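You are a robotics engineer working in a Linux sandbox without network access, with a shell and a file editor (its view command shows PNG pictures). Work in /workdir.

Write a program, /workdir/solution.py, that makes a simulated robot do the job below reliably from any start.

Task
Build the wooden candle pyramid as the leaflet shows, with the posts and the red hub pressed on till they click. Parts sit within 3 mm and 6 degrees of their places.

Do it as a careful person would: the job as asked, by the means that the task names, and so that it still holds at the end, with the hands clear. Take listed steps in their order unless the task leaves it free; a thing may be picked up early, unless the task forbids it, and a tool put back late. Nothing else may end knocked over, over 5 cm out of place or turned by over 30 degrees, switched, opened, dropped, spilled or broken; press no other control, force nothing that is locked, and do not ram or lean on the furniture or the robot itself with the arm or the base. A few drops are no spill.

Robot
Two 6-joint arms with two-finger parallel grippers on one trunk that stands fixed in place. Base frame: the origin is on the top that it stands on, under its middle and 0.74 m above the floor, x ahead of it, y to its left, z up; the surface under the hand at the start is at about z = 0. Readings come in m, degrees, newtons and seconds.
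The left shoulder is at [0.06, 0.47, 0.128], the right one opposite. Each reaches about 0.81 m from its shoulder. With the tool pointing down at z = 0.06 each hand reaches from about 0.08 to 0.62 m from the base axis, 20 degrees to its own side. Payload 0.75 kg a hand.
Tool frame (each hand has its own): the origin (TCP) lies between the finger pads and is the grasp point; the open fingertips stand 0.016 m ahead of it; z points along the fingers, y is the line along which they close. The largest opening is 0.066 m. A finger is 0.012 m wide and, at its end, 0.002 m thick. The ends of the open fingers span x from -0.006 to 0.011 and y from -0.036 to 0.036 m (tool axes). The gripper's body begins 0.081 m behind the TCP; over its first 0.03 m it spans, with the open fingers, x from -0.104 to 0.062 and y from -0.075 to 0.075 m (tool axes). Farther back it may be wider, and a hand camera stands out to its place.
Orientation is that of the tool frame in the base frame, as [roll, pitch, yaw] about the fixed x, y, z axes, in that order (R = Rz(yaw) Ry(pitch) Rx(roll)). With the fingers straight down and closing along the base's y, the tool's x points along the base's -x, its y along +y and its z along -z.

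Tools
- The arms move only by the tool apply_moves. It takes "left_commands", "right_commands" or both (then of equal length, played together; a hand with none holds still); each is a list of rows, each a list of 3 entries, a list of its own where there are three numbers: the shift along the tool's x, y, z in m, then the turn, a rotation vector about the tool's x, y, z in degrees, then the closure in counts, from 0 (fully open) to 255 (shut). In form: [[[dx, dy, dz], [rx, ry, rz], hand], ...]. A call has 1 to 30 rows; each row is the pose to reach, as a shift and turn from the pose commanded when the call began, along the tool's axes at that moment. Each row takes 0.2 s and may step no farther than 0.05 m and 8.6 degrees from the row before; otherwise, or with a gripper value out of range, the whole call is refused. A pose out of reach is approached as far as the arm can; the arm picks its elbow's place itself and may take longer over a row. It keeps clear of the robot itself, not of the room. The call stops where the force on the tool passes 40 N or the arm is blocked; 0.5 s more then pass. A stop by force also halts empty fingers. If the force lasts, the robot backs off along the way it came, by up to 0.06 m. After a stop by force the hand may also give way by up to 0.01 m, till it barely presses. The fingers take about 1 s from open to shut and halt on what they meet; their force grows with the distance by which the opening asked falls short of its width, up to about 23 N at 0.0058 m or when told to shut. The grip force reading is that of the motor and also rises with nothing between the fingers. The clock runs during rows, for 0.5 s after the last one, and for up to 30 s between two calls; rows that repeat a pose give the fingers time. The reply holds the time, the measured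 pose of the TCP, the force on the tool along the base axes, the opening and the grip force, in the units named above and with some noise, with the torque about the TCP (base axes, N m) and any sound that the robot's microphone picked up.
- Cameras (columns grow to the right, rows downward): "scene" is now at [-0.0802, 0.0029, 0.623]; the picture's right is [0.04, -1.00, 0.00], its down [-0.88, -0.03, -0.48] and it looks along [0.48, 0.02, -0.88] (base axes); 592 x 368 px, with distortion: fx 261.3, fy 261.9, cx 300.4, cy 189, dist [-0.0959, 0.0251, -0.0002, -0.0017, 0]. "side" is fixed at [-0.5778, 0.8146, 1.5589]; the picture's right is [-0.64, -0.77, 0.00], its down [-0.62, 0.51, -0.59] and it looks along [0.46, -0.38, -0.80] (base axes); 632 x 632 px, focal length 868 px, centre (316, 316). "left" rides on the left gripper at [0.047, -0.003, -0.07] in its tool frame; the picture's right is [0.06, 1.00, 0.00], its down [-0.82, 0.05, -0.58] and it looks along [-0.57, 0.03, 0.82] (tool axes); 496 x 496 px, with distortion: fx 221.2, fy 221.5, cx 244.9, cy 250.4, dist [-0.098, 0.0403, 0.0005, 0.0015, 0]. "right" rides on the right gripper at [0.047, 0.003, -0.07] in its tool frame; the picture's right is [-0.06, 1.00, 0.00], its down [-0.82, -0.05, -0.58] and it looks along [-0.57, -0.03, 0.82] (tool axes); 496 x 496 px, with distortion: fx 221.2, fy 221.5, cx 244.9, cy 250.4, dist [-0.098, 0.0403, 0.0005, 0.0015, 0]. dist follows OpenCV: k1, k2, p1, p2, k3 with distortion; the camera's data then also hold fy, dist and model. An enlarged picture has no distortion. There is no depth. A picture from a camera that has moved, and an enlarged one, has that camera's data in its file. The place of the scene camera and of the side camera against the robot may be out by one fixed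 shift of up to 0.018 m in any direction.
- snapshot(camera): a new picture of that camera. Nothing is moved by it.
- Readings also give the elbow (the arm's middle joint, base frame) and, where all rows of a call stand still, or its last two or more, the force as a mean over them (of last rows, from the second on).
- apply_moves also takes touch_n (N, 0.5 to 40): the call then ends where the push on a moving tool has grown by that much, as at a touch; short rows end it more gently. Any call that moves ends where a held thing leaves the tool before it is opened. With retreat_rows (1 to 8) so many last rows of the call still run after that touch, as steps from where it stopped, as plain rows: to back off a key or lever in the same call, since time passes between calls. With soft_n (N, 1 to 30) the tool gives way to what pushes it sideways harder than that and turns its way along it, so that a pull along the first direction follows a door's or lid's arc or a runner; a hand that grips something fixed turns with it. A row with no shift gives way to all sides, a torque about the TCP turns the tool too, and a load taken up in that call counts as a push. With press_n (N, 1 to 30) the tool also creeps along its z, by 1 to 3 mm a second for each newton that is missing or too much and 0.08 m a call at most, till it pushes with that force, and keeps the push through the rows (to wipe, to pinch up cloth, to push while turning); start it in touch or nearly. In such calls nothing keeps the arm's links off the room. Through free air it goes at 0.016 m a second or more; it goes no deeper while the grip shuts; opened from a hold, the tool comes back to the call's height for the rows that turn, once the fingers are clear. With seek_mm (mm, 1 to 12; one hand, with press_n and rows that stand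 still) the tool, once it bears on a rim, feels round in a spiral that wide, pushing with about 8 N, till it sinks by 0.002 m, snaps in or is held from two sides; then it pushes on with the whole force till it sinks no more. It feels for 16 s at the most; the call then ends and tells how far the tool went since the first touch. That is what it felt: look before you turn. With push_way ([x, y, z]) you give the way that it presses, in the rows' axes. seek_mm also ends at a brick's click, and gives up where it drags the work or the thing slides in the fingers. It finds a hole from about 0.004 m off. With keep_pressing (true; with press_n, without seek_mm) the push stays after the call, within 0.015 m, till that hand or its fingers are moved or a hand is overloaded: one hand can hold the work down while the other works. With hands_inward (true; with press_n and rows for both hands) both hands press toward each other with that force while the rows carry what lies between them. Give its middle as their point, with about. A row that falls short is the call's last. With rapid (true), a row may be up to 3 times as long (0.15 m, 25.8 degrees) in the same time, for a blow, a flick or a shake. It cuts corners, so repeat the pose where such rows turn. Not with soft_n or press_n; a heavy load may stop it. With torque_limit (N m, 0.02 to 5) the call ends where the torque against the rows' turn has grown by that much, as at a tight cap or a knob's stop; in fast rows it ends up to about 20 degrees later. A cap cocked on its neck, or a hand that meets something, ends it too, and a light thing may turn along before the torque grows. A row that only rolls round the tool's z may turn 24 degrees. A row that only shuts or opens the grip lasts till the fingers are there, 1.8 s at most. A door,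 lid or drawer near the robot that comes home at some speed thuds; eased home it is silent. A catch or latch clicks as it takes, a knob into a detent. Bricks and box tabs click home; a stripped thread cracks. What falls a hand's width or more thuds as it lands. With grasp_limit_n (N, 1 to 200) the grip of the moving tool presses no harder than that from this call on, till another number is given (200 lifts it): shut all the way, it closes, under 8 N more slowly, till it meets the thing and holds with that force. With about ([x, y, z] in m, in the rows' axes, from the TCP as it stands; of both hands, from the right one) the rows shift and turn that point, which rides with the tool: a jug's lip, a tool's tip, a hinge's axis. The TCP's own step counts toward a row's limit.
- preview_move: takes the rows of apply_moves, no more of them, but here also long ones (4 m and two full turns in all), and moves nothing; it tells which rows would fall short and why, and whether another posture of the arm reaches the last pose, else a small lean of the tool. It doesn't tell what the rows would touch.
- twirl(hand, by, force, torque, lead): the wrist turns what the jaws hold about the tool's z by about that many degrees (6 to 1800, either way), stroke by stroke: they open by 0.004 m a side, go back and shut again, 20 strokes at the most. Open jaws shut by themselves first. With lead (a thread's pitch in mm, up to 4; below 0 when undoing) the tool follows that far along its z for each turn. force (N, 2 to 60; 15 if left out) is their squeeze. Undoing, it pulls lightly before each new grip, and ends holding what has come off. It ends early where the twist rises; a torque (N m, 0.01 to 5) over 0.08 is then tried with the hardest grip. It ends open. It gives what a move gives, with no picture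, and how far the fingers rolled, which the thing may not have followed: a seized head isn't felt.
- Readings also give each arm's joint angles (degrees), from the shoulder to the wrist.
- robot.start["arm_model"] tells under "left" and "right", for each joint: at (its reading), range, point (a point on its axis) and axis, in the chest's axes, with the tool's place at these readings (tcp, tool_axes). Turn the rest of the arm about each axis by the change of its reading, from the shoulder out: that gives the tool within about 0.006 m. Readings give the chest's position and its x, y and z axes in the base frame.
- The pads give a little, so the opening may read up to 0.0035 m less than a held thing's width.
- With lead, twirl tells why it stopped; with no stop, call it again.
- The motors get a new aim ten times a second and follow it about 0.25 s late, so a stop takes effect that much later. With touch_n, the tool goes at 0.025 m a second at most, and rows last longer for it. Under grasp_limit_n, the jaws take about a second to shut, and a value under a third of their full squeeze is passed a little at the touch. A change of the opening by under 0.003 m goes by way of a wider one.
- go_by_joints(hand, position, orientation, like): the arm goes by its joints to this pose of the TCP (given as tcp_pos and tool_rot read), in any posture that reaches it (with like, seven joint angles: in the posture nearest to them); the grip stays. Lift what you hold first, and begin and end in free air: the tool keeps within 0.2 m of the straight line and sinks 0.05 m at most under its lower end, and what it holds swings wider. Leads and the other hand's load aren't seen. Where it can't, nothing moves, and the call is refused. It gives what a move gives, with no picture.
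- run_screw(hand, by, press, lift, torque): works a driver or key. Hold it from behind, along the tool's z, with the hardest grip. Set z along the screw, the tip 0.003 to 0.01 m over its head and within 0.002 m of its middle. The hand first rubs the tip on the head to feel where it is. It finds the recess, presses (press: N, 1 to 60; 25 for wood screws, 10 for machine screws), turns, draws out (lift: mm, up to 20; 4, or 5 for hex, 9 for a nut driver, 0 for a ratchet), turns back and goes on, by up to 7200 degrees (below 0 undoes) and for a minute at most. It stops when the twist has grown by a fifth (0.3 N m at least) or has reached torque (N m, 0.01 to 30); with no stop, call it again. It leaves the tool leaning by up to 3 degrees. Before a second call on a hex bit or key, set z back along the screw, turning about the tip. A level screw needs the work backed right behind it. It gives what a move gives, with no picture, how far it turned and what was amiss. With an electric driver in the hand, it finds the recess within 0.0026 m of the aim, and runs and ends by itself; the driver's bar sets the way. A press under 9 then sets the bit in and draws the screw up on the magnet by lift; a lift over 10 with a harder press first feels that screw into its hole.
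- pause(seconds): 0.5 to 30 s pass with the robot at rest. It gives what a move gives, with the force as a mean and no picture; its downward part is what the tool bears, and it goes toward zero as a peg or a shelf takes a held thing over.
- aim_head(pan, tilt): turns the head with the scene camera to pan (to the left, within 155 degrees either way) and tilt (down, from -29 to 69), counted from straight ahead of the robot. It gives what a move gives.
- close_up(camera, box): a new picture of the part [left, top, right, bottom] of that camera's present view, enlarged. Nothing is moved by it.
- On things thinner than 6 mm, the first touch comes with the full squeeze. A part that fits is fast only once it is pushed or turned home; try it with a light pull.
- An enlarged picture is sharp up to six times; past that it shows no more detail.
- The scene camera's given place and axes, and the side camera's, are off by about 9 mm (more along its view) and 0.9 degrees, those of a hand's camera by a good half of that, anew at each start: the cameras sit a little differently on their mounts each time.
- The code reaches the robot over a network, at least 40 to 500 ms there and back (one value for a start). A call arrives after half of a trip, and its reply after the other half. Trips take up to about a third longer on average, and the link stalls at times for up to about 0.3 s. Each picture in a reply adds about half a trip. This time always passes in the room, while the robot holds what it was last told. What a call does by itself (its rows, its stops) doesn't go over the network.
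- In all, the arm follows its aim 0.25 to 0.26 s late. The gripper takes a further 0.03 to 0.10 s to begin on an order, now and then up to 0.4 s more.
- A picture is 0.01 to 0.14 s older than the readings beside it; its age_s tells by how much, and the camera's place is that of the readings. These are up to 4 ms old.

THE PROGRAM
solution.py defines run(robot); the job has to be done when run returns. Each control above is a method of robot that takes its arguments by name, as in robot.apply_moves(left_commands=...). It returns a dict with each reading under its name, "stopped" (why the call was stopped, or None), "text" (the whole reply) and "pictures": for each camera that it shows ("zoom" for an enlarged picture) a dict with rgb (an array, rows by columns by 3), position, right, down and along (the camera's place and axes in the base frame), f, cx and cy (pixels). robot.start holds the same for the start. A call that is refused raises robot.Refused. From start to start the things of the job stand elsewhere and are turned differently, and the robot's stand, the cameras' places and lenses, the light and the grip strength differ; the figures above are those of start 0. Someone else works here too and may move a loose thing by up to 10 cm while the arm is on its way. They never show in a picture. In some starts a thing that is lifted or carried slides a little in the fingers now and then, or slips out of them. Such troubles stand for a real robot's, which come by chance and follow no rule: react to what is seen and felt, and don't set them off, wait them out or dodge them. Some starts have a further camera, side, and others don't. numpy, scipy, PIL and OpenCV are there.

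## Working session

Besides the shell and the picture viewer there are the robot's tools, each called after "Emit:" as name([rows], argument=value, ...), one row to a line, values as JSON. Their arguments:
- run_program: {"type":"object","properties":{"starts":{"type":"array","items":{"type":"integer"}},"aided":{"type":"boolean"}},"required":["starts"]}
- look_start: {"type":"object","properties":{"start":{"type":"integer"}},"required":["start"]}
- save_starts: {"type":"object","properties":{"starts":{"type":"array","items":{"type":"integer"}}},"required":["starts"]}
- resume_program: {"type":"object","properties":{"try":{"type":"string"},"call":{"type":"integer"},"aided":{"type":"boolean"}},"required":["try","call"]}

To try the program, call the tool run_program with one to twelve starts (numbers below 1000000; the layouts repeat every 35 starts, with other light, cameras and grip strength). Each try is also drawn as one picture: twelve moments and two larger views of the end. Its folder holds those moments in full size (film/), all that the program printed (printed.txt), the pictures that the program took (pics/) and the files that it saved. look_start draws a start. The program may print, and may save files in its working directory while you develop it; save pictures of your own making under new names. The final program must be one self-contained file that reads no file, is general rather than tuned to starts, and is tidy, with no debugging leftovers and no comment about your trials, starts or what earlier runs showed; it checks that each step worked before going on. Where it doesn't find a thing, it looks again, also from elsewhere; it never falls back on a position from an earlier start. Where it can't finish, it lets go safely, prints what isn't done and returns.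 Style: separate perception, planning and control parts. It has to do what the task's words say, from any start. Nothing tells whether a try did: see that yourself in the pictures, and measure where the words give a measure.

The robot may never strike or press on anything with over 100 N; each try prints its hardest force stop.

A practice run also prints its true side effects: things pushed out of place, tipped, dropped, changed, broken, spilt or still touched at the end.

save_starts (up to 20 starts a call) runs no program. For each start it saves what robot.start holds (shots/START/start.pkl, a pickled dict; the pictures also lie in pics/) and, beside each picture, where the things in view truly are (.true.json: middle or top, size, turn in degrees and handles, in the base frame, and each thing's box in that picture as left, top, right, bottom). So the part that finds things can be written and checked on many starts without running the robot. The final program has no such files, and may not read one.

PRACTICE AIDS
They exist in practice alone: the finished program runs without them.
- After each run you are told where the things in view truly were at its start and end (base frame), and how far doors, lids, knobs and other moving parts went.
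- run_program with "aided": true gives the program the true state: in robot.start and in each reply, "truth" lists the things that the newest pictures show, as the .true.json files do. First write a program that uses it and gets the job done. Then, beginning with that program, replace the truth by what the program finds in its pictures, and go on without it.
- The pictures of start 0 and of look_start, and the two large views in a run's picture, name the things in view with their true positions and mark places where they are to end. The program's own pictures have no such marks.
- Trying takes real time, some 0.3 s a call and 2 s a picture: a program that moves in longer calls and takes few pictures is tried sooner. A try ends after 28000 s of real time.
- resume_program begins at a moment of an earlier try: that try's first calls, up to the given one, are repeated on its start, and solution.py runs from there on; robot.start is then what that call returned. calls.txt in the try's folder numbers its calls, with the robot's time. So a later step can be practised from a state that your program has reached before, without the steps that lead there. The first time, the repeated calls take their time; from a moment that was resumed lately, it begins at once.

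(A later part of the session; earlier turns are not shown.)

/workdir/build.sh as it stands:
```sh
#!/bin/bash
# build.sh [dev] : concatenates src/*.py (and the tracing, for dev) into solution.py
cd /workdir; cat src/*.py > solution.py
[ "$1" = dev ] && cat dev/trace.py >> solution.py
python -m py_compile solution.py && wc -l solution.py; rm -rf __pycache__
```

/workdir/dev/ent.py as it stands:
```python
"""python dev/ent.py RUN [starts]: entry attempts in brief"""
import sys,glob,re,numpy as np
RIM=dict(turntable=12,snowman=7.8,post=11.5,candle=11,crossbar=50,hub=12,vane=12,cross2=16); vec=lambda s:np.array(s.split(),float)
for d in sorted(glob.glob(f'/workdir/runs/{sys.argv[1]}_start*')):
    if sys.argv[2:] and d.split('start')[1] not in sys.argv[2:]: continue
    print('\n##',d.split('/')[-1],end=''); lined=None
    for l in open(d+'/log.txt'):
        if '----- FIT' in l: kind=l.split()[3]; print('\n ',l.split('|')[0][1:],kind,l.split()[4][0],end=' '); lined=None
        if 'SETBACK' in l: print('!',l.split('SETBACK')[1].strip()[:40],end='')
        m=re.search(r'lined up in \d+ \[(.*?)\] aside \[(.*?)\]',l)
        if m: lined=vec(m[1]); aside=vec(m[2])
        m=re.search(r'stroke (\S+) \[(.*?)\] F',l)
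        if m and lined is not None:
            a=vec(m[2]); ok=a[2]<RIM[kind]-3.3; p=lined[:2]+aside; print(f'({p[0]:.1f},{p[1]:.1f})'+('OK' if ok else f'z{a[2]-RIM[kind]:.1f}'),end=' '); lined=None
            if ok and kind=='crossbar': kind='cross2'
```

```bash
cd /workdir; cat src/n_skills.py
```

```text
# ======================================================================================
# Control: the skills. Each checks its outcome and raises a Setback if it is not as planned.
# ======================================================================================

class Worker:
    # Doubts about a part in the hand, as shifts and turns of the tool.
    GRASPED, CARRIED, SLID = (1.2, 1, 1.2, 2, 3, 2), (0.3, 0.1, 0.3, 0.2, 0.6, 0.2), (3, 1, 3, 3, 7, 3)
    BUMPED, LET_GO = (0.8, 0.3, 0.8, 1, 3.5, 1), (1.5, 1.5, 3, 3, 3, 3)
    SIDEWAYS_JOINTS = np.array([1, 0, 0, 1, 0, 1], bool)

    def __init__(self, rig, scene, eyes, survey, planner):
        self.rig, self.scene, self.eyes, self.survey, self.planner = rig, scene, eyes, survey, planner
        self.aims = collections.defaultdict(Aim)

    # ---- Getting about

    def travel(self, hand, joints, margin=14):
        route = self.planner.roadway(hand).route(hand.joints(), joints, margin)
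        if route is None:
            raise Setback(f'the {hand.name} arm has no free way')
        hand.travel(route)
        if hand.load:
            hand.load.loosen(self.CARRIED, np.eye(4))

    def go(self, hand, tool, margin=14):
        self.travel(hand, hand.kinematics.solve(tool, False), margin)

    def park(self, *hands):
        for hand in hands:
            if np.abs(hand.joints() - hand.parking).max() > 8:
                self.travel(hand, hand.parking)

    def back_off(self, hand):
        """After a setback: finds out whether the load is still there, and draws back into free air."""
        if hand.load:
            hand.relax()
            if hand.gap < 3:
                self.scene.forget(hand.load)
                hand.load = None
            elif seat := self.scene.seat_of(hand.load):
                self.leave(hand, seat)
        for way in [Z] * 3 if hand.load else [-hand.world()[:3, 2]] * 2:
            if self.planner.roadway(hand).room(hand.joints()) < 8:
                with contextlib.suppress(Setback):
                    hand.glide(moved(hand.world(), 25 * way), 8)

    # ---- Taking a part

    def reach_for(self, move):
        """Brings the open fingers round the part, looking at it twice on the way."""
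        hand, part = move.hand, move.part
        planned = part.world() @ move.hold
        hand.set_gap(min(move.grip.gap, hand.opening))
        self.go(hand, planned @ shift(z=-STAND_OFF))
        hand.set_gap(move.grip.gap)
        if not self.eyes.look(hand.camera, part):
            self.scene.forget(part)
            self.survey.search(hand.camera, self.survey.overview(hand.camera))
            raise Setback(f'the {part.kind.name} is not where it was')
        tool = part.world() @ move.hold
        if self.planner.space(hand, move.grip.gap, part, leeway=2).room_along(tool, -STAND_OFF * tool[:3, 2]) < 0:
            raise Setback(f'there is no room to take the {part.kind.name} this way')
        if norm(difference(planned, tool)) > 8:
            self.go(hand, tool @ shift(z=-STAND_OFF))
        hand.approach(tool @ shift(z=-18), 14 * tool[:3, 2])
        self.eyes.look(hand.camera, part)
        goal = (part.world() @ move.hold)[:3, 3]
        for _ in range(2):
            if norm(goal - hand.world()[:3, 3]) > 2.5:
                hand.stroke(goal - hand.world()[:3, 3])
        if norm(goal - hand.world()[:3, 3]) > 6:
            self.withdraw(hand)
            raise Setback(f'the fingers did not get round the {part.kind.name}')

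    def pick(self, move):
        hand, part = move.hand, move.part
        self.reach_for(move)
        hand.grasp()
        if hand.gap < 3:
            self.scene.forget(part)
            hand.set_gap(move.grip.gap)
            raise Setback(f'the fingers missed the {part.kind.name}')
        hand.load = part.put(hand, inverse(hand.world()) @ part.world(), self.GRASPED, np.eye(4))
        part.slack = (self.SLID, np.eye(4))
        hand.glide(moved(hand.world(), Z * LIFT), 8)
        self.check_load(hand, self.eyes.frame(hand.camera, [part]), squarings(part.kind, move.hold))

    def check_load(self, hand, view, changes=(np.eye(4),)):
        part = hand.load
        further = [change @ slide for change in changes for slide in slides(part.frame @ change)]
        if hand.gap < 3 or not any(self.eyes.measure(hand.camera, view, part, some) for some in (changes, further)):
            raise Setback(f'the {part.kind.name} is not in the hand as it should be')

    # ---- Fitting it

    def watch(self, hand, seat, afresh=False):
        """Measures the load and what it is to go onto in one picture; afresh, if that may have been disturbed."""
        base = self.scene.one(BASE)
        if afresh:
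            base.loosen((0.5, 0.5, 0, 0, 0, 0.3))
            self.scene.right_rotor()
        view = self.eyes.frame(hand.camera, [hand.load, seat.parent])
        self.check_load(hand, view)
        if seat.kind is HUB:
            self.eyes.measure(hand.camera, view, base)
        measure = self.eyes.measure_turning if afresh and seat.parent is not base else self.eyes.measure
        if not measure(hand.camera, view, seat.parent):
            raise Setback(f'the {seat.parent.kind.name} is not where it was')

    def watch_from_aside(self, hand, seat):
        shaft = self.scene.all(TURNTABLE) if seat.kind is CROSSBAR else []
        self.eyes.glance(self.rig.head, [seat.parent, hand.load, *shaft])

    def goal(self, hand, seat, offset):
        """The load's frame at this offset from its seat. Over the shaft, the crossbar goes by the shaft's tip."""
        if seat.kind is CROSSBAR and offset[2] > rim_height(CROSSBAR):
            offset = offset + (carry(self.scene.one(TURNTABLE).world(), Z * SHAFT_TOP) - seat.world()[:3, 3]) * (1, 1, 0)
        return moved(seat.nearest(hand.load.world()), offset)

    def miss(self, hand, seat, offset=0 * Z):
        """How the load lies against its goal: shifts and turns, along and across the arm and up."""
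        part, goal, axes = hand.load.world(), self.goal(hand, seat, offset), rot(Z * hand.arm.joints[0])
        return np.r_[(part[:3, 3] - goal[:3, 3]) @ axes, rotvec(part @ inverse(goal)) @ axes]

    def line_up(self, hand, seat, offset, run_up):
        """Approaches the place just over the seat again and again, till the load is in line."""
        keep = False
        for attempt, slack in enumerate([*np.linspace(0.5, 1.2, 15), 2]):
            tool = self.goal(hand, seat, offset) @ inverse(hand.load.frame)
            if hand.motor_joints(moved(tool, run_up * Z))[2] < STRETCHED:
                raise Setback(f'the seat is out of reach as the {seat.kind.name} is held')
            hand.approach(tool, -run_up * Z, keep)
            if attempt == 0:
                self.watch(hand, seat)
                self.watch_from_aside(hand, seat)
            along, across, up, roll, pitch, yaw = np.abs(self.miss(hand, seat, offset))
            sideways = across < slack and roll < 1.5 and yaw < (slack if seat.kind is CROSSBAR else 1.5)
            if sideways and along < 1.2 * slack and pitch < 1.5 and up < 3:
                return
            keep = self.SIDEWAYS_JOINTS & sideways
        if max(along, across) > 3 or up > 6:
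            raise Setback(f'the {seat.kind.name} does not come in line')

    def enter(self, hand, seat, rim, run_up=14):
        """Lowers the load past the rim. Where it bears on the rim, it looks again and tries a little to the side."""
        held, aim = hand.load.frame, self.aims[hand, seat.kind]
        arm, sight = rot(Z * hand.arm.joints[0]), rot(Z * bearing(hand.camera.world()[:3, 2]))
        over = np.c_[arm @ X, sight @ X] @ HANDLING[seat.kind].lead + Z * (rim + 4.5)
        aim.renew()
        for _ in range(8):
            self.line_up(hand, seat, over + sight @ (*aim.best(), 0), run_up)
            place = (sight.T @ arm @ self.miss(hand, seat, over)[:3])[:2]
            hand.stroke(-Z * (self.miss(hand, seat)[2] - rim + 6))
            entered = self.miss(hand, seat)[2] < rim - 3.3
            aim.learn(place, entered)
            if entered:
                return
            hand.glide(moved(hand.world(), Z * run_up), 5)
            hand.load.loosen(self.BUMPED, shift(z=FINGER_TIP / 2))
            self.watch(hand, seat, True)
            if norm(difference(held, hand.load.frame)[3:]) > 10:
                raise Setback(f'the {seat.kind.name} has turned in the fingers')
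        raise Setback(f'the {seat.kind.name} would not go in')

    def press_home(self, hand, seat):
        clicks = self.rig.clicks
        try:
            hand.stroke(-Z * (self.miss(hand, seat)[2] + 2))
            for _ in range(10 if HANDLING[seat.kind].clicks else 3):
                if self.rig.clicks > clicks or not HANDLING[seat.kind].clicks and self.miss(hand, seat)[2] < 1:
                    break
                hand.stroke(-3 * Z)
        finally:
            seat.clicked = self.rig.clicks > clicks

    def fit(self, hand, seat, frame):
        kind, height = seat.kind, rim_height(seat.kind)
        planned = frame @ inverse(hand.load.frame)
        self.go(hand, moved(planned, Z * (height + 27)))
        self.watch(hand, seat, True)
        self.survey.search_seats(hand.camera)
        if seat.part:
            raise Setback(f'there is a {kind.name} in that seat already')
        if norm(difference(planned, seat.nearest(frame) @ inverse(hand.load.frame))) > 15:
            raise Setback(f'the {kind.name} or its seat has shifted')
        if kind is CROSSBAR:
            self.enter(hand, seat, height)
            hand.glide(moved(seat.nearest(frame), Z * 28) @ inverse(hand.load.frame), 6)
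        self.enter(hand, seat, HANDLING[kind].rim, 10 if kind is CROSSBAR else 14)
        self.press_home(hand, seat)
        if not seat.clicked:
            self.watch(hand, seat)
        if not seat.clicked and not seat.holds(hand.load):
            raise Setback(f'the {kind.name} did not go home')
        self.leave(hand, seat)

    def set_down(self, hand, frame):
        """Puts the load on the table. If it is let go leaning, it has to be found again."""
        part = hand.load
        self.go(hand, moved(frame, Z * LIFT) @ inverse(part.frame))
        self.eyes.look(hand.camera, part)
        hand.approach(moved(frame, Z * 10) @ inverse(part.frame), -14 * Z)
        hand.stroke(-Z * (part.kind.lowest(part.world()) + 2.5), 4)
        if part.kind.leans(frame).min() < 3:
            return self.leave(hand)
        self.let_go(hand)
        self.scene.forget(part)
        return self.withdraw(hand)

    # ---- Letting go

    def let_go(self, hand, seat=None):
        part, gap = hand.load, self.planner.held_grip(hand, seat is not None).gap
        hand.relax()
        part.put(None, seat.nearest(part.world()) if seat else part.world(), self.LET_GO)
        self.scene.settle(part, self.LET_GO)
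        hand.load = None
        hand.set_gap(gap)

    def withdraw(self, hand):
        hand.glide(hand.world() @ shift(z=-STAND_OFF), 10)

    def leave(self, hand, seat=None):
        """Opens the fingers, draws back and looks whether the part has stayed."""
        part = hand.load
        self.let_go(hand, seat)
        if part.kind is VANE and self.scene.rides(part):
            self.swing(hand, part)
        self.look_back(hand, part)

    def crank(self, move):
        self.reach_for(move)
        self.swing(move.hand, move.part)
        self.look_back(move.hand, move.part)

    def swing(self, hand, part):
        """With the open fingers round a part on the rotor, brings the next free seat round."""
        tools = self.planner.swing(hand, moved(hand.world(), Z), part.kind)[1]
        if tools:
            before = hand.world()
            hand.move([hand.motor_joints(tool) for tool in tools], 0.15)
            self.scene.one(TURNTABLE).change(spin(rotvec(hand.world() @ inverse(before))[2]))

    def look_back(self, hand, part):
        self.withdraw(hand)
        if not self.eyes.look(hand.camera, part):
            self.scene.forget(part)
            raise Setback(f'the {part.kind.name} did not stay where it was put')
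        self.scene.settle(part, (0.5, 0.5, 0.5, 1, 1, 1))
```

```bash
cd /workdir; export OMP_NUM_THREADS=1; (timeout 500 python dev/dry.py drop1 2 5 > /tmp/d2.txt 2>&1 &); timeout 500 python dev/dry.py 1 14 > /tmp/d1.txt 2>&1; sleep 20; cut -c1-200 /tmp/d1.txt | tail -12; cut -c1-200 /tmp/d2.txt | tail -14; ./build.sh dev; cp -r src bak/src_ctx9
```

```text
1 turR3 snoR6 snoR6 snoR16>0 snoL3 posR2 posR2 canR1 canR3 croR4 hubR1 vanL6 vanL13>0 vanR4~-55 vanL14>0 vanR4~-75 vanL16>0 vanR5~-70 vanR14>0 vanR5~-120 vanL16>0 vanR5 | 28s routes 6s
14 turR1 snoR5 snoR6 snoR11 posR1 posR8>0 posL0 canL0 canL2 croL4 hubR2 vanL5~45 vanL5~70 vanL15>0 vanL5~75 vanL15>0 vanL5~70 vanL15>0 vanL5~70 vanL20>0 vanL5 | 32s routes 10s
2 [turntable r1] turR14>0 turR1 [snowman r1] snoL5 snoR5 stall stall snoR22>1 snoR19>0 snoL4 [post r1] posR1 posR16>0 posL0 [candle r1] canR1 canR16>0 canL0 [crossbar r1] croL17>t0 croL3 [hub r2] hubR
2693 solution.py
```

Emit:
run_program(starts=[36,49,70,72,73,75,77,78,80,82,85,88], aided=true)

```text
start 36: the program ran to its end; ended at 1084 s after 577 calls; force stops 0; side effects: none; picture: runs/032_start36/film.png
truly, at the start (base frame, m): pyramid base middle [0.302, -0.104, 0.016], turned -15.0 degrees; turntable middle [0.447, -0.336, 0.076], turned -176.0 degrees; wooden snowman middle [0.13, -0.363, 0.025], turned 54.0 degrees; wooden snowman middle [0.293, -0.426, 0.025], turned 72.0 degrees; wooden snowman middle [0.315, -0.283, 0.025], turned 166.0 degrees; small red candle middle [0.129, -0.296, 0.028], turned 171.0 degrees; small red candle middle [0.551, -0.244, 0.028], turned 142.0 degrees; red crossbar middle [0.19, 0.067, 0.006], turned -171.0 degrees; wooden vane middle [0.347, 0.234, 0.006], turned -62.0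 degrees; wooden vane middle [0.191, 0.347, 0.006], turned -67.0 degrees; wooden vane middle [0.311, 0.395, 0.006], turned 4.0 degrees; wooden vane middle [0.134, 0.194, 0.006], turned -45.0 degrees; wooden vane middle [0.487, 0.298, 0.006], turned 60.0 degrees; wooden vane middle [0.473, -0.056, 0.006], turned 67.0 degrees; turned post middle [0.34, -0.355, 0.061], turned -116.0 degrees; turned post middle [0.272, -0.378, 0.061], turned -86.0 degrees
truly, at the end (base frame, m): pyramid base middle [0.302, -0.104, 0.016], turned -15.0 degrees; turntable middle [0.302, -0.104, 0.095], turned 122.0 degrees; wooden snowman middle [0.303, -0.138, 0.052], turned -97.0 degrees; wooden snowman middle [0.33, -0.085, 0.052], turned -166.0 degrees; wooden snowman middle [0.271, -0.088, 0.052], turned -134.0 degrees; small red candle middle [0.324, -0.025, 0.046], turned -92.0 degrees; small red candle middle [0.28, -0.183, 0.046], turned 158.0 degrees; red crossbar middle [0.302, -0.104, 0.127], turned 165.0 degrees; wooden vane middle [0.239, -0.125, 0.175], turned -161.0 degrees; wooden vane middle [0.364, -0.082, 0.174], turned 19.0 degrees; wooden vane middle [0.352, -0.147, 0.174], turned -41.0 degrees; wooden vane middle [0.314, -0.039, 0.175], turned 79.0 degrees; wooden vane middle [0.29, -0.169, 0.174], turned -101.0 degrees; wooden vane middle [0.251, -0.06, 0.175], turned 139.0 degrees; turned post middle [0.231, -0.084, 0.077], turned -101.0 degrees; turned post middle [0.373, -0.123, 0.077], turned -103.0 degrees
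The pyramid is built.

start 49: the program ran to its end; ended at 1143 s after 612 calls; force stops 0; side effects: none; picture: runs/032_start49/film.png
truly, at the start (base frame, m): pyramid base middle [0.391, 0.032, 0.016], turned -90.0 degrees; turntable middle [0.566, -0.189, 0.076], turned -72.0 degrees; wooden snowman middle [0.391, -0.318, 0.025], turned 103.0 degrees; wooden snowman middle [0.162, -0.331, 0.025], turned -10.0 degrees; wooden snowman middle [0.445, -0.408, 0.025], turned -2.0 degrees; small red candle middle [0.205, -0.057, 0.028], turned -98.0 degrees; small red candle middle [0.244, -0.028, 0.028], turned 51.0 degrees; red crossbar middle [0.219, 0.206, 0.006], turned -1.0 degrees; wooden vane middle [0.317, 0.367, 0.006], turned 173.0 degrees; wooden vane middle [0.335, 0.506, 0.006], turned -142.0 degrees; wooden vane middle [0.465, 0.349, 0.006], turned 99.0 degrees; wooden vane middle [0.133, 0.344, 0.006], turned 16.0 degrees; wooden vane middle [0.134, 0.109, 0.006], turned -13.0 degrees; wooden vane middle [0.473, 0.212, 0.006], turned -98.0 degrees; turned post middle [0.329, -0.226, 0.061], turned -82.0 degrees; turned post middle [0.318, -0.316, 0.061], turned -101.0 degrees
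truly, at the end (base frame, m): pyramid base middle [0.391, 0.032, 0.016], turned -90.0 degrees; turntable middle [0.391, 0.032, 0.095], turned -114.0 degrees; wooden snowman middle [0.394, -0.002, 0.052], turned 48.0 degrees; wooden snowman middle [0.419, 0.051, 0.052], turned 115.0 degrees; wooden snowman middle [0.36, 0.046, 0.052], turned 5.0 degrees; small red candle middle [0.473, 0.032, 0.046], turned -130.0 degrees; small red candle middle [0.309, 0.032, 0.046], turned 65.0 degrees; red crossbar middle [0.391, 0.032, 0.127], turned -90.0 degrees; wooden vane middle [0.434, 0.082, 0.174], turned 49.0 degrees; wooden vane middle [0.456, 0.019, 0.174], turned -11.0 degrees; wooden vane middle [0.348, -0.019, 0.175], turned -131.0 degrees; wooden vane middle [0.369, 0.094, 0.174], turned 109.0 degrees; wooden vane middle [0.413, -0.031, 0.174], turned -71.0 degrees; wooden vane middle [0.325, 0.044, 0.175], turned 169.0 degrees; turned post middle [0.391, -0.042, 0.077], turned -68.0 degrees; turned post middle [0.391, 0.106, 0.077], turned -70.0 degrees
The pyramid is built.

start 70: the program ran to its end; ended at 1079 s after 584 calls; force stops 0; side effects: none; picture: runs/032_start70/film.png
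truly, at the start (base frame, m): pyramid base middle [0.394, -0.011, 0.016], turned -68.0 degrees; turntable middle [0.498, -0.279, 0.076], turned -177.0 degrees; wooden snowman middle [0.282, -0.396, 0.025], turned 106.0 degrees; wooden snowman middle [0.134, 0.05, 0.025], turned 170.0 degrees; wooden snowman middle [0.241, -0.255, 0.025], turned -145.0 degrees; small red candle middle [0.472, -0.178, 0.028], turned -52.0 degrees; small red candle middle [0.179, 0.044, 0.028], turned -81.0 degrees; red crossbar middle [0.255, 0.41, 0.006], turned -165.0 degrees; wooden vane middle [0.266, 0.544, 0.006], turned -34.0 degrees; wooden vane middle [0.145, 0.254, 0.006], turned 170.0 degrees; wooden vane middle [0.369, 0.343, 0.02], turned -180.0 degrees; wooden vane middle [0.266, 0.196, 0.006], turned 114.0 degrees; wooden vane middle [0.503, 0.31, 0.006], turned -126.0 degrees; wooden vane middle [0.494, 0.209, 0.006], turned 152.0 degrees; turned post middle [0.231, -0.109, 0.061], turned -92.0 degrees; turned post middle [0.508, -0.381, 0.061], turned -85.0 degrees
truly, at the end (base frame, m): pyramid base middle [0.395, -0.011, 0.016], turned -68.0 degrees; turntable middle [0.394, -0.011, 0.095], turned 6.0 degrees; wooden snowman middle [0.363, 0.003, 0.052], turned -24.0 degrees; wooden snowman middle [0.422, 0.009, 0.052], turned -153.0 degrees; wooden snowman middle [0.398, -0.045, 0.052], turned 23.0 degrees; small red candle middle [0.319, -0.042, 0.046], turned -22.0 degrees; small red candle middle [0.471, 0.019, 0.046], turned -88.0 degrees; red crossbar middle [0.395, -0.011, 0.127], turned 112.0 degrees; wooden vane middle [0.401, -0.077, 0.174], turned -84.0 degrees; wooden vane middle [0.455, -0.038, 0.174], turned -24.0 degrees; wooden vane middle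 [0.388, 0.055, 0.175], turned 96.0 degrees; wooden vane middle [0.448, 0.028, 0.174], turned 36.0 degrees; wooden vane middle [0.334, 0.016, 0.174], turned 156.0 degrees; wooden vane middle [0.341, -0.05, 0.174], turned -144.0 degrees; turned post middle [0.367, 0.057, 0.077], turned -70.0 degrees; turned post middle [0.422, -0.08, 0.077], turned -33.0 degrees
The pyramid is built.

start 72: the program ran to its end; ended at 1518 s after 660 calls; force stops 0; side effects: none; picture: runs/032_start72/film.png
truly, at the start (base frame, m): pyramid base middle [0.341, -0.004, 0.016], turned -91.0 degrees; turntable middle [0.487, -0.293, 0.076], turned -91.0 degrees; wooden snowman middle [0.165, -0.036, 0.025], turned 133.0 degrees; wooden snowman middle [0.406, -0.15, 0.025], turned -46.0 degrees; wooden snowman middle [0.232, -0.337, 0.025], turned 131.0 degrees; small red candle middle [0.271, -0.145, 0.028], turned -17.0 degrees; small red candle middle [0.288, -0.253, 0.028], turned -54.0 degrees; red crossbar middle [0.147, 0.309, 0.006], turned 122.0 degrees; wooden vane middle [0.311, 0.346, 0.006], turned -91.0 degrees; wooden vane middle [0.493, 0.364, 0.006], turned -94.0 degrees; wooden vane middle [0.532, 0.04, 0.006], turned -103.0 degrees; wooden vane middle [0.502, 0.234, 0.006], turned -21.0 degrees; wooden vane middle [0.293, 0.179, 0.006], turned -171.0 degrees; wooden vane middle [0.137, 0.104, 0.006], turned -137.0 degrees; turned post middle [0.319, -0.205, 0.061], turned -114.0 degrees; turned post middle [0.333, -0.363, 0.061], turned -67.0 degrees
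truly, at the end (base frame, m): pyramid base middle [0.341, -0.004, 0.016], turned -91.0 degrees; turntable middle [0.341, -0.004, 0.095], turned 154.0 degrees; wooden snowman middle [0.357, 0.027, 0.052], turned 106.0 degrees; wooden snowman middle [0.307, -0.005, 0.052], turned 177.0 degrees; wooden snowman middle [0.36, -0.032, 0.052], turned -125.0 degrees; small red candle middle [0.259, -0.003, 0.046], turned -3.0 degrees; small red candle middle [0.424, -0.004, 0.046], turned -86.0 degrees; red crossbar middle [0.341, -0.003, 0.127], turned 89.0 degrees; wooden vane middle [0.401, -0.033, 0.174], turned -26.0 degrees; wooden vane middle [0.286, -0.041, 0.175], turned -146.0 degrees; wooden vane middle [0.337, 0.063, 0.174], turned 94.0 degrees; wooden vane middle [0.396, 0.033, 0.174], turned 34.0 degrees; wooden vane middle [0.281, 0.025, 0.174], turned 154.0 degrees; wooden vane middle [0.346, -0.07, 0.174], turned -86.0 degrees; turned post middle [0.341, -0.078, 0.077], turned -100.0 degrees; turned post middle [0.342, 0.07, 0.077], turned -141.0 degrees
Setback: the candle did not go home
The pyramid is built.

start 73: the program ran to its end; ended at 1092 s after 613 calls; force stops 0; side effects: none; picture: runs/032_start73/film.png
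truly, at the start (base frame, m): pyramid base middle [0.331, -0.063, 0.016], turned -88.0 degrees; turntable middle [0.431, -0.263, 0.076], turned -6.0 degrees; wooden snowman middle [0.438, -0.43, 0.025], turned -104.0 degrees; wooden snowman middle [0.516, -0.27, 0.025], turned 99.0 degrees; wooden snowman middle [0.278, -0.387, 0.025], turned 106.0 degrees; small red candle middle [0.403, -0.35, 0.028], turned 125.0 degrees; small red candle middle [0.297, -0.289, 0.028], turned 122.0 degrees; red crossbar middle [0.275, 0.159, 0.006], turned -90.0 degrees; wooden vane middle [0.502, 0.411, 0.006], turned 67.0 degrees; wooden vane middle [0.388, 0.448, 0.006], turned 62.0 degrees; wooden vane middle [0.285, 0.347, 0.006], turned 106.0 degrees; wooden vane middle [0.369, 0.193, 0.02], turned -180.0 degrees; wooden vane middle [0.493, 0.164, 0.006], turned -58.0 degrees; wooden vane middle [0.161, 0.151, 0.006], turned 125.0 degrees; turned post middle [0.245, -0.315, 0.061], turned -87.0 degrees; turned post middle [0.505, -0.463, 0.061], turned -88.0 degrees
truly, at the end (base frame, m): pyramid base middle [0.331, -0.063, 0.016], turned -88.0 degrees; turntable middle [0.331, -0.063, 0.095], turned 103.0 degrees; wooden snowman middle [0.32, -0.095, 0.052], turned 29.0 degrees; wooden snowman middle [0.364, -0.056, 0.052], turned -69.0 degrees; wooden snowman middle [0.308, -0.037, 0.052], turned -123.0 degrees; small red candle middle [0.249, -0.066, 0.046], turned 167.0 degrees; small red candle middle [0.413, -0.061, 0.046], turned 133.0 degrees; red crossbar middle [0.331, -0.063, 0.127], turned -88.0 degrees; wooden vane middle [0.333, 0.004, 0.174], turned 88.0 degrees; wooden vane middle [0.274, -0.028, 0.175], turned 148.0 degrees; wooden vane middle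 [0.389, -0.031, 0.175], turned 28.0 degrees; wooden vane middle [0.329, -0.129, 0.174], turned -92.0 degrees; wooden vane middle [0.387, -0.098, 0.174], turned -32.0 degrees; wooden vane middle [0.272, -0.094, 0.174], turned -152.0 degrees; turned post middle [0.329, 0.011, 0.077], turned -69.0 degrees; turned post middle [0.333, -0.137, 0.077], turned -40.0 degrees
The pyramid is built.

start 75: the program ran to its end; ended at 1101 s after 630 calls; force stops 0; side effects: none; picture: runs/032_start75/film.png
truly, at the start (base frame, m): pyramid base middle [0.34, 0.023, 0.016], turned -90.0 degrees; turntable middle [0.392, -0.172, 0.076], turned 84.0 degrees; wooden snowman middle [0.172, -0.112, 0.025], turned 2.0 degrees; wooden snowman middle [0.253, -0.277, 0.025], turned 160.0 degrees; wooden snowman middle [0.211, -0.425, 0.025], turned -96.0 degrees; small red candle middle [0.183, -0.042, 0.028], turned -98.0 degrees; small red candle middle [0.225, -0.143, 0.028], turned -108.0 degrees; red crossbar middle [0.276, 0.27, 0.006], turned -94.0 degrees; wooden vane middle [0.205, 0.455, 0.006], turned -142.0 degrees; wooden vane middle [0.148, 0.305, 0.006], turned -159.0 degrees; wooden vane middle [0.503, 0.492, 0.006], turned 71.0 degrees; wooden vane middle [0.11, 0.117, 0.006], turned 159.0 degrees; wooden vane middle [0.483, 0.283, 0.006], turned 47.0 degrees; wooden vane middle [0.364, 0.215, 0.02], turned -174.0 degrees; turned post middle [0.315, -0.257, 0.061], turned -66.0 degrees; turned post middle [0.415, -0.409, 0.061], turned -64.0 degrees
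truly, at the end (base frame, m): pyramid base middle [0.34, 0.023, 0.016], turned -90.0 degrees; turntable middle [0.34, 0.023, 0.095], turned -15.0 degrees; wooden snowman middle [0.373, 0.031, 0.052], turned -133.0 degrees; wooden snowman middle [0.315, 0.047, 0.052], turned 160.0 degrees; wooden snowman middle [0.331, -0.01, 0.052], turned 174.0 degrees; small red candle middle [0.258, 0.022, 0.046], turned -84.0 degrees; small red candle middle [0.423, 0.023, 0.046], turned -141.0 degrees; red crossbar middle [0.34, 0.023, 0.127], turned -90.0 degrees; wooden vane middle [0.404, 0.007, 0.174], turned -14.0 degrees; wooden vane middle [0.386, 0.071, 0.174], turned 46.0 degrees; wooden vane middle [0.294, -0.025, 0.175], turned -134.0 degrees; wooden vane middle [0.321, 0.087, 0.174], turned 106.0 degrees; wooden vane middle [0.275, 0.038, 0.174], turned 166.0 degrees; wooden vane middle [0.359, -0.041, 0.175], turned -74.0 degrees; turned post middle [0.34, 0.097, 0.077], turned 174.0 degrees; turned post middle [0.34, -0.051, 0.077], turned -19.0 degrees
The pyramid is built.

start 77: the program ran to its end; ended at 1581 s after 805 calls; force stops 0; side effects: none; picture: runs/032_start77/film.png
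truly, at the start (base frame, m): pyramid base middle [0.322, 0.034, 0.016], turned -90.0 degrees; turntable middle [0.452, -0.157, 0.076], turned 90.0 degrees; wooden snowman middle [0.468, -0.076, 0.025], turned 88.0 degrees; wooden snowman middle [0.138, -0.066, 0.025], turned -160.0 degrees; wooden snowman middle [0.332, -0.153, 0.025], turned 91.0 degrees; small red candle middle [0.236, -0.108, 0.028], turned 24.0 degrees; small red candle middle [0.086, -0.231, 0.028], turned 51.0 degrees; red crossbar middle [0.457, 0.528, 0.006], turned 166.0 degrees; wooden vane middle [0.106, 0.172, 0.006], turned -125.0 degrees; wooden vane middle [0.478, 0.289, 0.006], turned 36.0 degrees; wooden vane middle [0.162, 0.354, 0.006], turned 4.0 degrees; wooden vane middle [0.366, 0.285, 0.02], turned 179.0 degrees; wooden vane middle [0.283, 0.209, 0.006], turned 14.0 degrees; wooden vane middle [0.544, 0.05, 0.006], turned -102.0 degrees; turned post middle [0.35, -0.211, 0.061], turned -66.0 degrees; turned post middle [0.384, -0.354, 0.061], turned -56.0 degrees
truly, at the end (base frame, m): pyramid base middle [0.323, 0.034, 0.016], turned -90.0 degrees; turntable middle [0.322, 0.035, 0.095], turned -82.0 degrees; wooden snowman middle [0.336, 0.066, 0.052], turned -66.0 degrees; wooden snowman middle [0.343, 0.007, 0.052], turned -3.0 degrees; wooden snowman middle [0.288, 0.031, 0.052], turned -157.0 degrees; small red candle middle [0.24, 0.035, 0.046], turned 34.0 degrees; small red candle middle [0.405, 0.034, 0.046], turned 2.0 degrees; red crossbar middle [0.322, 0.034, 0.127], turned 90.0 degrees; wooden vane middle [0.378, 0.071, 0.174], turned 33.0 degrees; wooden vane middle [0.267, -0.002, 0.174], turned -147.0 degrees; wooden vane middle [0.263, 0.064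, 0.175], turned 153.0 degrees; wooden vane middle [0.326, -0.032, 0.174], turned -87.0 degrees; wooden vane middle [0.382, 0.005, 0.174], turned -27.0 degrees; wooden vane middle [0.319, 0.101, 0.174], turned 93.0 degrees; turned post middle [0.322, -0.04, 0.077], turned -51.0 degrees; turned post middle [0.323, 0.108, 0.077], turned -160.0 degrees
Setback: the candle would not go in
Setback: stopped in row 8 (left hand): the held thing left the tool; the commanded pose is now the measured one
Setback: the crossbar is not where it was
The pyramid is built.

start 78: the program ran to its end; ended at 1533 s after 769 calls; force stops 0; side effects: none; picture: runs/032_start78/film.png
truly, at the start (base frame, m): pyramid base middle [0.34, 0.023, 0.016], turned -90.0 degrees; turntable middle [0.288, -0.478, 0.076], turned 134.0 degrees; wooden snowman middle [0.513, 0.108, 0.025], turned 139.0 degrees; wooden snowman middle [0.232, -0.275, 0.025], turned 164.0 degrees; wooden snowman middle [0.265, -0.149, 0.025], turned -12.0 degrees; small red candle middle [0.415, -0.176, 0.028], turned 99.0 degrees; small red candle middle [0.484, 0.019, 0.028], turned 2.0 degrees; red crossbar middle [0.07, 0.129, 0.006], turned 87.0 degrees; wooden vane middle [0.369, 0.443, 0.02], turned -180.0 degrees; wooden vane middle [0.369, 0.393, 0.02], turned -180.0 degrees; wooden vane middle [0.207, 0.535, 0.006], turned 98.0 degrees; wooden vane middle [0.474, 0.324, 0.006], turned 49.0 degrees; wooden vane middle [0.486, 0.198, 0.006], turned -88.0 degrees; wooden vane middle [0.258, 0.235, 0.006], turned -72.0 degrees; turned post middle [0.367, -0.195, 0.061], turned -116.0 degrees; turned post middle [0.478, -0.355, 0.061], turned -89.0 degrees
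truly, at the end (base frame, m): pyramid base middle [0.358, 0.013, 0.016], turned -87.0 degrees; turntable middle [0.381, 0.005, 0.103], turned -89.0 degrees; wooden snowman middle [0.365, -0.045, 0.036], turned -89.0 degrees; wooden snowman middle [0.4, -0.06, 0.027], turned -16.0 degrees; wooden snowman middle [0.419, -0.007, 0.028], turned -178.0 degrees; small red candle middle [0.44, 0.016, 0.046], turned 169.0 degrees; small red candle middle [0.276, 0.009, 0.046], turned -3.0 degrees; red crossbar middle [0.358, 0.013, 0.127], turned 93.0 degrees; wooden vane middle [0.369, 0.443, 0.02], turned -180.0 degrees; wooden vane middle [0.369, 0.393, 0.02], turned -180.0 degrees; wooden vane middle [0.207, 0.535, 0.006], turned 98.0 degrees; wooden vane middle [0.474, 0.324, 0.006], turned 49.0 degrees; wooden vane middle [0.486, 0.198, 0.006], turned -88.0 degrees; wooden vane middle [0.258, 0.235, 0.006], turned -72.0 degrees; turned post middle [0.354, 0.087, 0.077], turned -38.0 degrees; turned post middle [0.361, -0.061, 0.077], turned -40.0 degrees
Setback: the crossbar did not go home
Setback: the base is not where it was
Setback: the turntable is not where it was
Setback: the turntable is not where it was
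Setback: the hub or its seat has shifted
Setback: the turntable is not where it was
Setback: the turntable is not where it was
Setback: the turntable is not where it was
Setback: the turntable is not where it was
Setback: the turntable is not where it was
Setback: the turntable is not where it was
Setback: the turntable is not where it was
Setback: the turntable is not where it was
Setback: the turntable is not where it was
Setback: the hub is not where it was
Setback: the turntable is not where it was
Setback: the turntable is not where it was
Setback: the turntable is not where it was
Setback: the turntable is not where it was
Setback: the turntable is not where it was
Setback: the turntable is not where it was
Setback: the turntable is not where it was
Setback: the turntable is not where it was
Setback: the turntable is not where it was
Setback: the turntable is not where it was
Setback: the turntable is not where it was
Setback: the turntable is not where it was
Setback: the turntable is not where it was
Setback: the turntable is not where it was
Setback: the turntable is not where it was
Setback: the turntable is not where it was
Setback: the turntable is not where it was
Setback: the turntable is not where it was
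Setback: the turntable is not where it was
Setback: the hub or its seat has shifted
Setback: the turntable is not where it was
Setback: the turntable is not where it was
Setback: the hub or its seat has shifted
Setback: the hub or its seat has shifted
Setback: the turntable is not where it was
Not done: fitting 1 x hub, fitting 6 x vane

start 80: the program ran to its end; ended at 991 s after 555 calls; force stops 0; side effects: none; picture: runs/032_start80/film.png
truly, at the start (base frame, m): pyramid base middle [0.257, 0.032, 0.016], turned -6.0 degrees; turntable middle [0.316, -0.195, 0.076], turned -171.0 degrees; wooden snowman middle [0.446, -0.064, 0.025], turned -127.0 degrees; wooden snowman middle [0.091, -0.318, 0.025], turned -128.0 degrees; wooden snowman middle [0.193, -0.265, 0.025], turned -21.0 degrees; small red candle middle [0.277, -0.406, 0.028], turned 123.0 degrees; small red candle middle [0.389, -0.3, 0.028], turned 161.0 degrees; red crossbar middle [-0.024, 0.148, 0.006], turned -125.0 degrees; wooden vane middle [0.211, 0.492, 0.006], turned -144.0 degrees; wooden vane middle [0.385, 0.291, 0.006], turned 129.0 degrees; wooden vane middle [0.173, 0.348, 0.006], turned -78.0 degrees; wooden vane middle [0.071, 0.221, 0.006], turned 79.0 degrees; wooden vane middle [0.27, 0.243, 0.02], turned 180.0 degrees; wooden vane middle [0.27, 0.193, 0.02], turned 180.0 degrees; turned post middle [0.16, -0.2, 0.061], turned -84.0 degrees; turned post middle [0.197, -0.361, 0.061], turned -124.0 degrees
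truly, at the end (base frame, m): pyramid base middle [0.256, 0.031, 0.016], turned -6.0 degrees; turntable middle [0.256, 0.031, 0.095], turned 146.0 degrees; wooden snowman middle [0.271, 0.0, 0.052], turned 61.0 degrees; wooden snowman middle [0.276, 0.059, 0.052], turned -178.0 degrees; wooden snowman middle [0.222, 0.033, 0.052], turned 147.0 degrees; small red candle middle [0.266, 0.112, 0.046], turned -173.0 degrees; small red candle middle [0.247, -0.051, 0.046], turned -170.0 degrees; red crossbar middle [0.256, 0.03, 0.127], turned -6.0 degrees; wooden vane middle [0.262, 0.097, 0.174], turned 85.0 degrees; wooden vane middle [0.311, -0.007, 0.174], turned -34.0 degrees; wooden vane middle [0.316, 0.059, 0.174], turned 26.0 degrees; wooden vane middle [0.251, -0.035, 0.175], turned -94.0 degrees; wooden vane middle [0.197, 0.002, 0.175], turned -154.0 degrees; wooden vane middle [0.201, 0.068, 0.175], turned 146.0 degrees; turned post middle [0.183, 0.039, 0.077], turned -164.0 degrees; turned post middle [0.33, 0.023, 0.077], turned -159.0 degrees
The pyramid is built.

start 82: the program ran to its end; ended at 1032 s after 523 calls; force stops 0; side effects: none; picture: runs/032_start82/film.png
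truly, at the start (base frame, m): pyramid base middle [0.214, -0.001, 0.016], turned 80.0 degrees; turntable middle [0.408, -0.141, 0.076], turned 92.0 degrees; wooden snowman middle [0.465, 0.01, 0.025], turned 59.0 degrees; wooden snowman middle [0.139, -0.357, 0.025], turned -72.0 degrees; wooden snowman middle [0.211, -0.463, 0.025], turned 40.0 degrees; small red candle middle [0.161, -0.15, 0.028], turned 21.0 degrees; small red candle middle [0.405, 0.086, 0.028], turned 115.0 degrees; red crossbar middle [0.182, 0.27, 0.006], turned 123.0 degrees; wooden vane middle [0.225, 0.484, 0.006], turned 20.0 degrees; wooden vane middle [0.489, 0.145, 0.006], turned 122.0 degrees; wooden vane middle [0.356, 0.339, 0.02], turned 176.0 degrees; wooden vane middle [0.494, 0.405, 0.006], turned 54.0 degrees; wooden vane middle [0.349, 0.239, 0.02], turned 176.0 degrees; wooden vane middle [0.346, 0.189, 0.02], turned 176.0 degrees; turned post middle [0.264, -0.175, 0.061], turned -100.0 degrees; turned post middle [0.339, -0.323, 0.061], turned -93.0 degrees
truly, at the end (base frame, m): pyramid base middle [0.215, -0.001, 0.016], turned 80.0 degrees; turntable middle [0.215, -0.001, 0.095], turned -168.0 degrees; wooden snowman middle [0.247, -0.011, 0.052], turned -168.0 degrees; wooden snowman middle [0.208, 0.033, 0.052], turned -123.0 degrees; wooden snowman middle [0.19, -0.024, 0.052], turned 112.0 degrees; small red candle middle [0.295, -0.016, 0.046], turned -26.0 degrees; small red candle middle [0.134, 0.013, 0.046], turned 70.0 degrees; red crossbar middle [0.215, -0.001, 0.127], turned 80.0 degrees; wooden vane middle [0.236, 0.062, 0.175], turned 72.0 degrees; wooden vane middle [0.15, -0.014, 0.174], turned -168.0 degrees; wooden vane middle [0.194, -0.064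, 0.174], turned -108.0 degrees; wooden vane middle [0.17, 0.049, 0.174], turned 132.0 degrees; wooden vane middle [0.259, -0.05, 0.174], turned -48.0 degrees; wooden vane middle [0.28, 0.012, 0.175], turned 12.0 degrees; turned post middle [0.227, 0.072, 0.077], turned -110.0 degrees; turned post middle [0.202, -0.074, 0.077], turned -42.0 degrees
The pyramid is built.

start 85: the program ran to its end; ended at 1066 s after 519 calls; force stops 0; side effects: none; picture: runs/032_start85/film.png
truly, at the start (base frame, m): pyramid base middle [0.34, 0.043, 0.016], turned 176.0 degrees; turntable middle [0.179, -0.28, 0.076], turned 55.0 degrees; wooden snowman middle [0.148, -0.109, 0.025], turned 121.0 degrees; wooden snowman middle [0.48, -0.351, 0.025], turned 172.0 degrees; wooden snowman middle [0.342, -0.38, 0.025], turned -118.0 degrees; small red candle middle [0.295, -0.103, 0.028], turned 121.0 degrees; small red candle middle [0.384, -0.484, 0.028], turned -103.0 degrees; red crossbar middle [0.17, 0.296, 0.006], turned 72.0 degrees; wooden vane middle [0.239, 0.557, 0.006], turned -33.0 degrees; wooden vane middle [0.303, 0.36, 0.006], turned 171.0 degrees; wooden vane middle [0.523, 0.07, 0.006], turned -75.0 degrees; wooden vane middle [0.497, 0.238, 0.006], turned 116.0 degrees; wooden vane middle [0.369, 0.243, 0.02], turned -180.0 degrees; wooden vane middle [0.496, 0.347, 0.006], turned -13.0 degrees; turned post middle [0.282, -0.174, 0.061], turned -104.0 degrees; turned post middle [0.401, -0.257, 0.061], turned -110.0 degrees
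truly, at the end (base frame, m): pyramid base middle [0.34, 0.043, 0.016], turned 176.0 degrees; turntable middle [0.34, 0.043, 0.095], turned -109.0 degrees; wooden snowman middle [0.366, 0.065, 0.052], turned 53.0 degrees; wooden snowman middle [0.308, 0.055, 0.052], turned 170.0 degrees; wooden snowman middle [0.346, 0.009, 0.052], turned 12.0 degrees; small red candle middle [0.346, 0.125, 0.046], turned 141.0 degrees; small red candle middle [0.335, -0.038, 0.046], turned -39.0 degrees; red crossbar middle [0.34, 0.043, 0.127], turned 176.0 degrees; wooden vane middle [0.39, 0.087, 0.174], turned 41.0 degrees; wooden vane middle [0.403, 0.022, 0.174], turned -19.0 degrees; wooden vane middle [0.327, 0.108, 0.174], turned 101.0 degrees; wooden vane middle [0.29, -0.001, 0.174], turned -139.0 degrees; wooden vane middle [0.353, -0.022, 0.174], turned -79.0 degrees; wooden vane middle [0.277, 0.064, 0.175], turned 161.0 degrees; turned post middle [0.414, 0.038, 0.077], turned -120.0 degrees; turned post middle [0.266, 0.048, 0.077], turned -68.0 degrees
The pyramid is built.

start 88: the program ran to its end; ended at 1004 s after 533 calls; force stops 0; side effects: none; picture: runs/032_start88/film.png
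truly, at the start (base frame, m): pyramid base middle [0.294, -0.03, 0.016], turned 12.0 degrees; turntable middle [0.349, -0.287, 0.076], turned 175.0 degrees; wooden snowman middle [0.635, -0.193, 0.025], turned 29.0 degrees; wooden snowman middle [0.057, -0.136, 0.025], turned -55.0 degrees; wooden snowman middle [0.152, -0.251, 0.025], turned -82.0 degrees; small red candle middle [0.268, -0.256, 0.028], turned -27.0 degrees; small red candle middle [0.457, -0.461, 0.028], turned 8.0 degrees; red crossbar middle [0.237, 0.414, 0.006], turned 106.0 degrees; wooden vane middle [0.476, 0.238, 0.006], turned 75.0 degrees; wooden vane middle [0.511, 0.392, 0.006], turned -96.0 degrees; wooden vane middle [0.34, 0.518, 0.006], turned -84.0 degrees; wooden vane middle [0.367, 0.299, 0.02], turned 178.0 degrees; wooden vane middle [0.495, 0.004, 0.006], turned -98.0 degrees; wooden vane middle [0.167, 0.204, 0.006], turned 41.0 degrees; turned post middle [0.388, -0.183, 0.061], turned -100.0 degrees; turned post middle [0.519, -0.405, 0.061], turned -116.0 degrees
truly, at the end (base frame, m): pyramid base middle [0.295, -0.03, 0.016], turned 12.0 degrees; turntable middle [0.295, -0.029, 0.095], turned 39.0 degrees; wooden snowman middle [0.316, -0.056, 0.052], turned 146.0 degrees; wooden snowman middle [0.261, -0.035, 0.052], turned 101.0 degrees; wooden snowman middle [0.307, 0.003, 0.052], turned 151.0 degrees; small red candle middle [0.278, 0.05, 0.046], turned -60.0 degrees; small red candle middle [0.311, -0.11, 0.046], turned 67.0 degrees; red crossbar middle [0.295, -0.029, 0.127], turned 12.0 degrees; wooden vane middle [0.356, -0.004, 0.175], turned 23.0 degrees; wooden vane middle [0.303, 0.036, 0.175], turned 83.0 degrees; wooden vane middle [0.233, -0.055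, 0.174], turned -157.0 degrees; wooden vane middle [0.286, -0.095, 0.174], turned -97.0 degrees; wooden vane middle [0.242, 0.01, 0.174], turned 143.0 degrees; wooden vane middle [0.347, -0.07, 0.174], turned -37.0 degrees; turned post middle [0.367, -0.014, 0.077], turned -103.0 degrees; turned post middle [0.222, -0.045, 0.077], turned -60.0 degrees
The pyramid is built.
```

```bash
cd /workdir; grep -n "Setback" runs/032_start78/log.txt | head -5; cat dev/f.sh; python dev/ent.py 032 78 | cut -c1-250
```

```text
f () 
{ 
    grep -v "presence" runs/${RUN:-028}_start$1/log.txt | grep -n "" | awk -F: -v a="$2" -v b="$3" '{split($2,x,"|"); c=substr(x[1],2)+0; if (c>=a && c<=b) print}' | cut -d: -f2- | cut -c1-${4:-190}
}

## 032_start78
  59 turntable r (-0.8,-0.5)z-1.1 (-0.5,-0.3)z-1.3 (0.8,0.6)z-0.5 (0.9,-0.5)z-0.2 (-0.8,1.4)OK 
  119 snowman l (-0.7,0.5)OK 
  143 snowman l (-1.2,-0.4)OK 
  167 snowman r (-0.9,-0.4)OK 
  192 post r (0.1,0.4)OK 
  215 post r (0.1,-0.3)OK 
  239 candle l (0.1,0.3)OK 
  264 candle r (-0.2,0.9)z-2.0 (-1.0,0.4)z-1.2 (1.2,0.2)z-1.2 (-0.9,1.4)OK 
  319 crossbar r (0.2,-0.1)OK (0.2,-0.3)OK ! the crossbar did not go home
  344 crossbar r ! the base is not where it was
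  352 crossbar r (0.5,-0.0)OK (0.8,0.2)z-0.6 (-0.3,-0.5)z-0.5 (-0.7,0.3)z-0.0 (0.3,-0.2)z-0.4 (1.1,-1.2)z0.2 (0.4,1.6)z-0.7 (-1.0,-0.7)OK 
  440 hub r ! the turntable is not where it was
  443 hub r ! the turntable is not where it was
  449 hub r ! the hub or its seat has shifted
  452 hub r ! the turntable is not where it was
  475 hub l ! the turntable is not where it was
  478 hub l ! the turntable is not where it was
  484 hub l ! the turntable is not where it was
  487 hub l ! the turntable is not where it was
  508 hub l ! the turntable is not where it was
  511 hub l ! the turntable is not where it was
  517 hub l ! the turntable is not where it was
  520 hub l ! the turntable is not where it was! the hub is not where it was
  548 hub r ! the turntable is not where it was
  552 hub r ! the turntable is not where it was
  558 hub r ! the turntable is not where it was
  561 hub r ! the turntable is not where it was
  582 hub r ! the turntable is not where it was
  585 hub r ! the turntable is not where it was
  591 hub r ! the turntable is not where it was
  594 hub r ! the turntable is not where it was
  618 hub l ! the turntable is not where it was
  622 hub l ! the turntable is not where it was
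  629 hub l ! the turntable is not where it was
  632 hub l ! the turntable is not where it was
  653 hub l ! the turntable is not where it was
  656 hub l ! the turntable is not where it was
  662 hub l ! the turntable is not where it was
  665 hub l ! the turntable is not where it was
  689 hub l ! the turntable is not where it was
  692 hub l ! the turntable is not where it was
  698 hub l ! the turntable is not where it was
  701 hub l ! the hub or its seat has shifted
  723 hub r ! the turntable is not where it was
  726 hub r ! the turntable is not where it was
  732 hub r ! the hub or its seat has shifted
  735 hub r ! the hub or its seat has shifted
  756 hub r ! the turntable is not where it was
```

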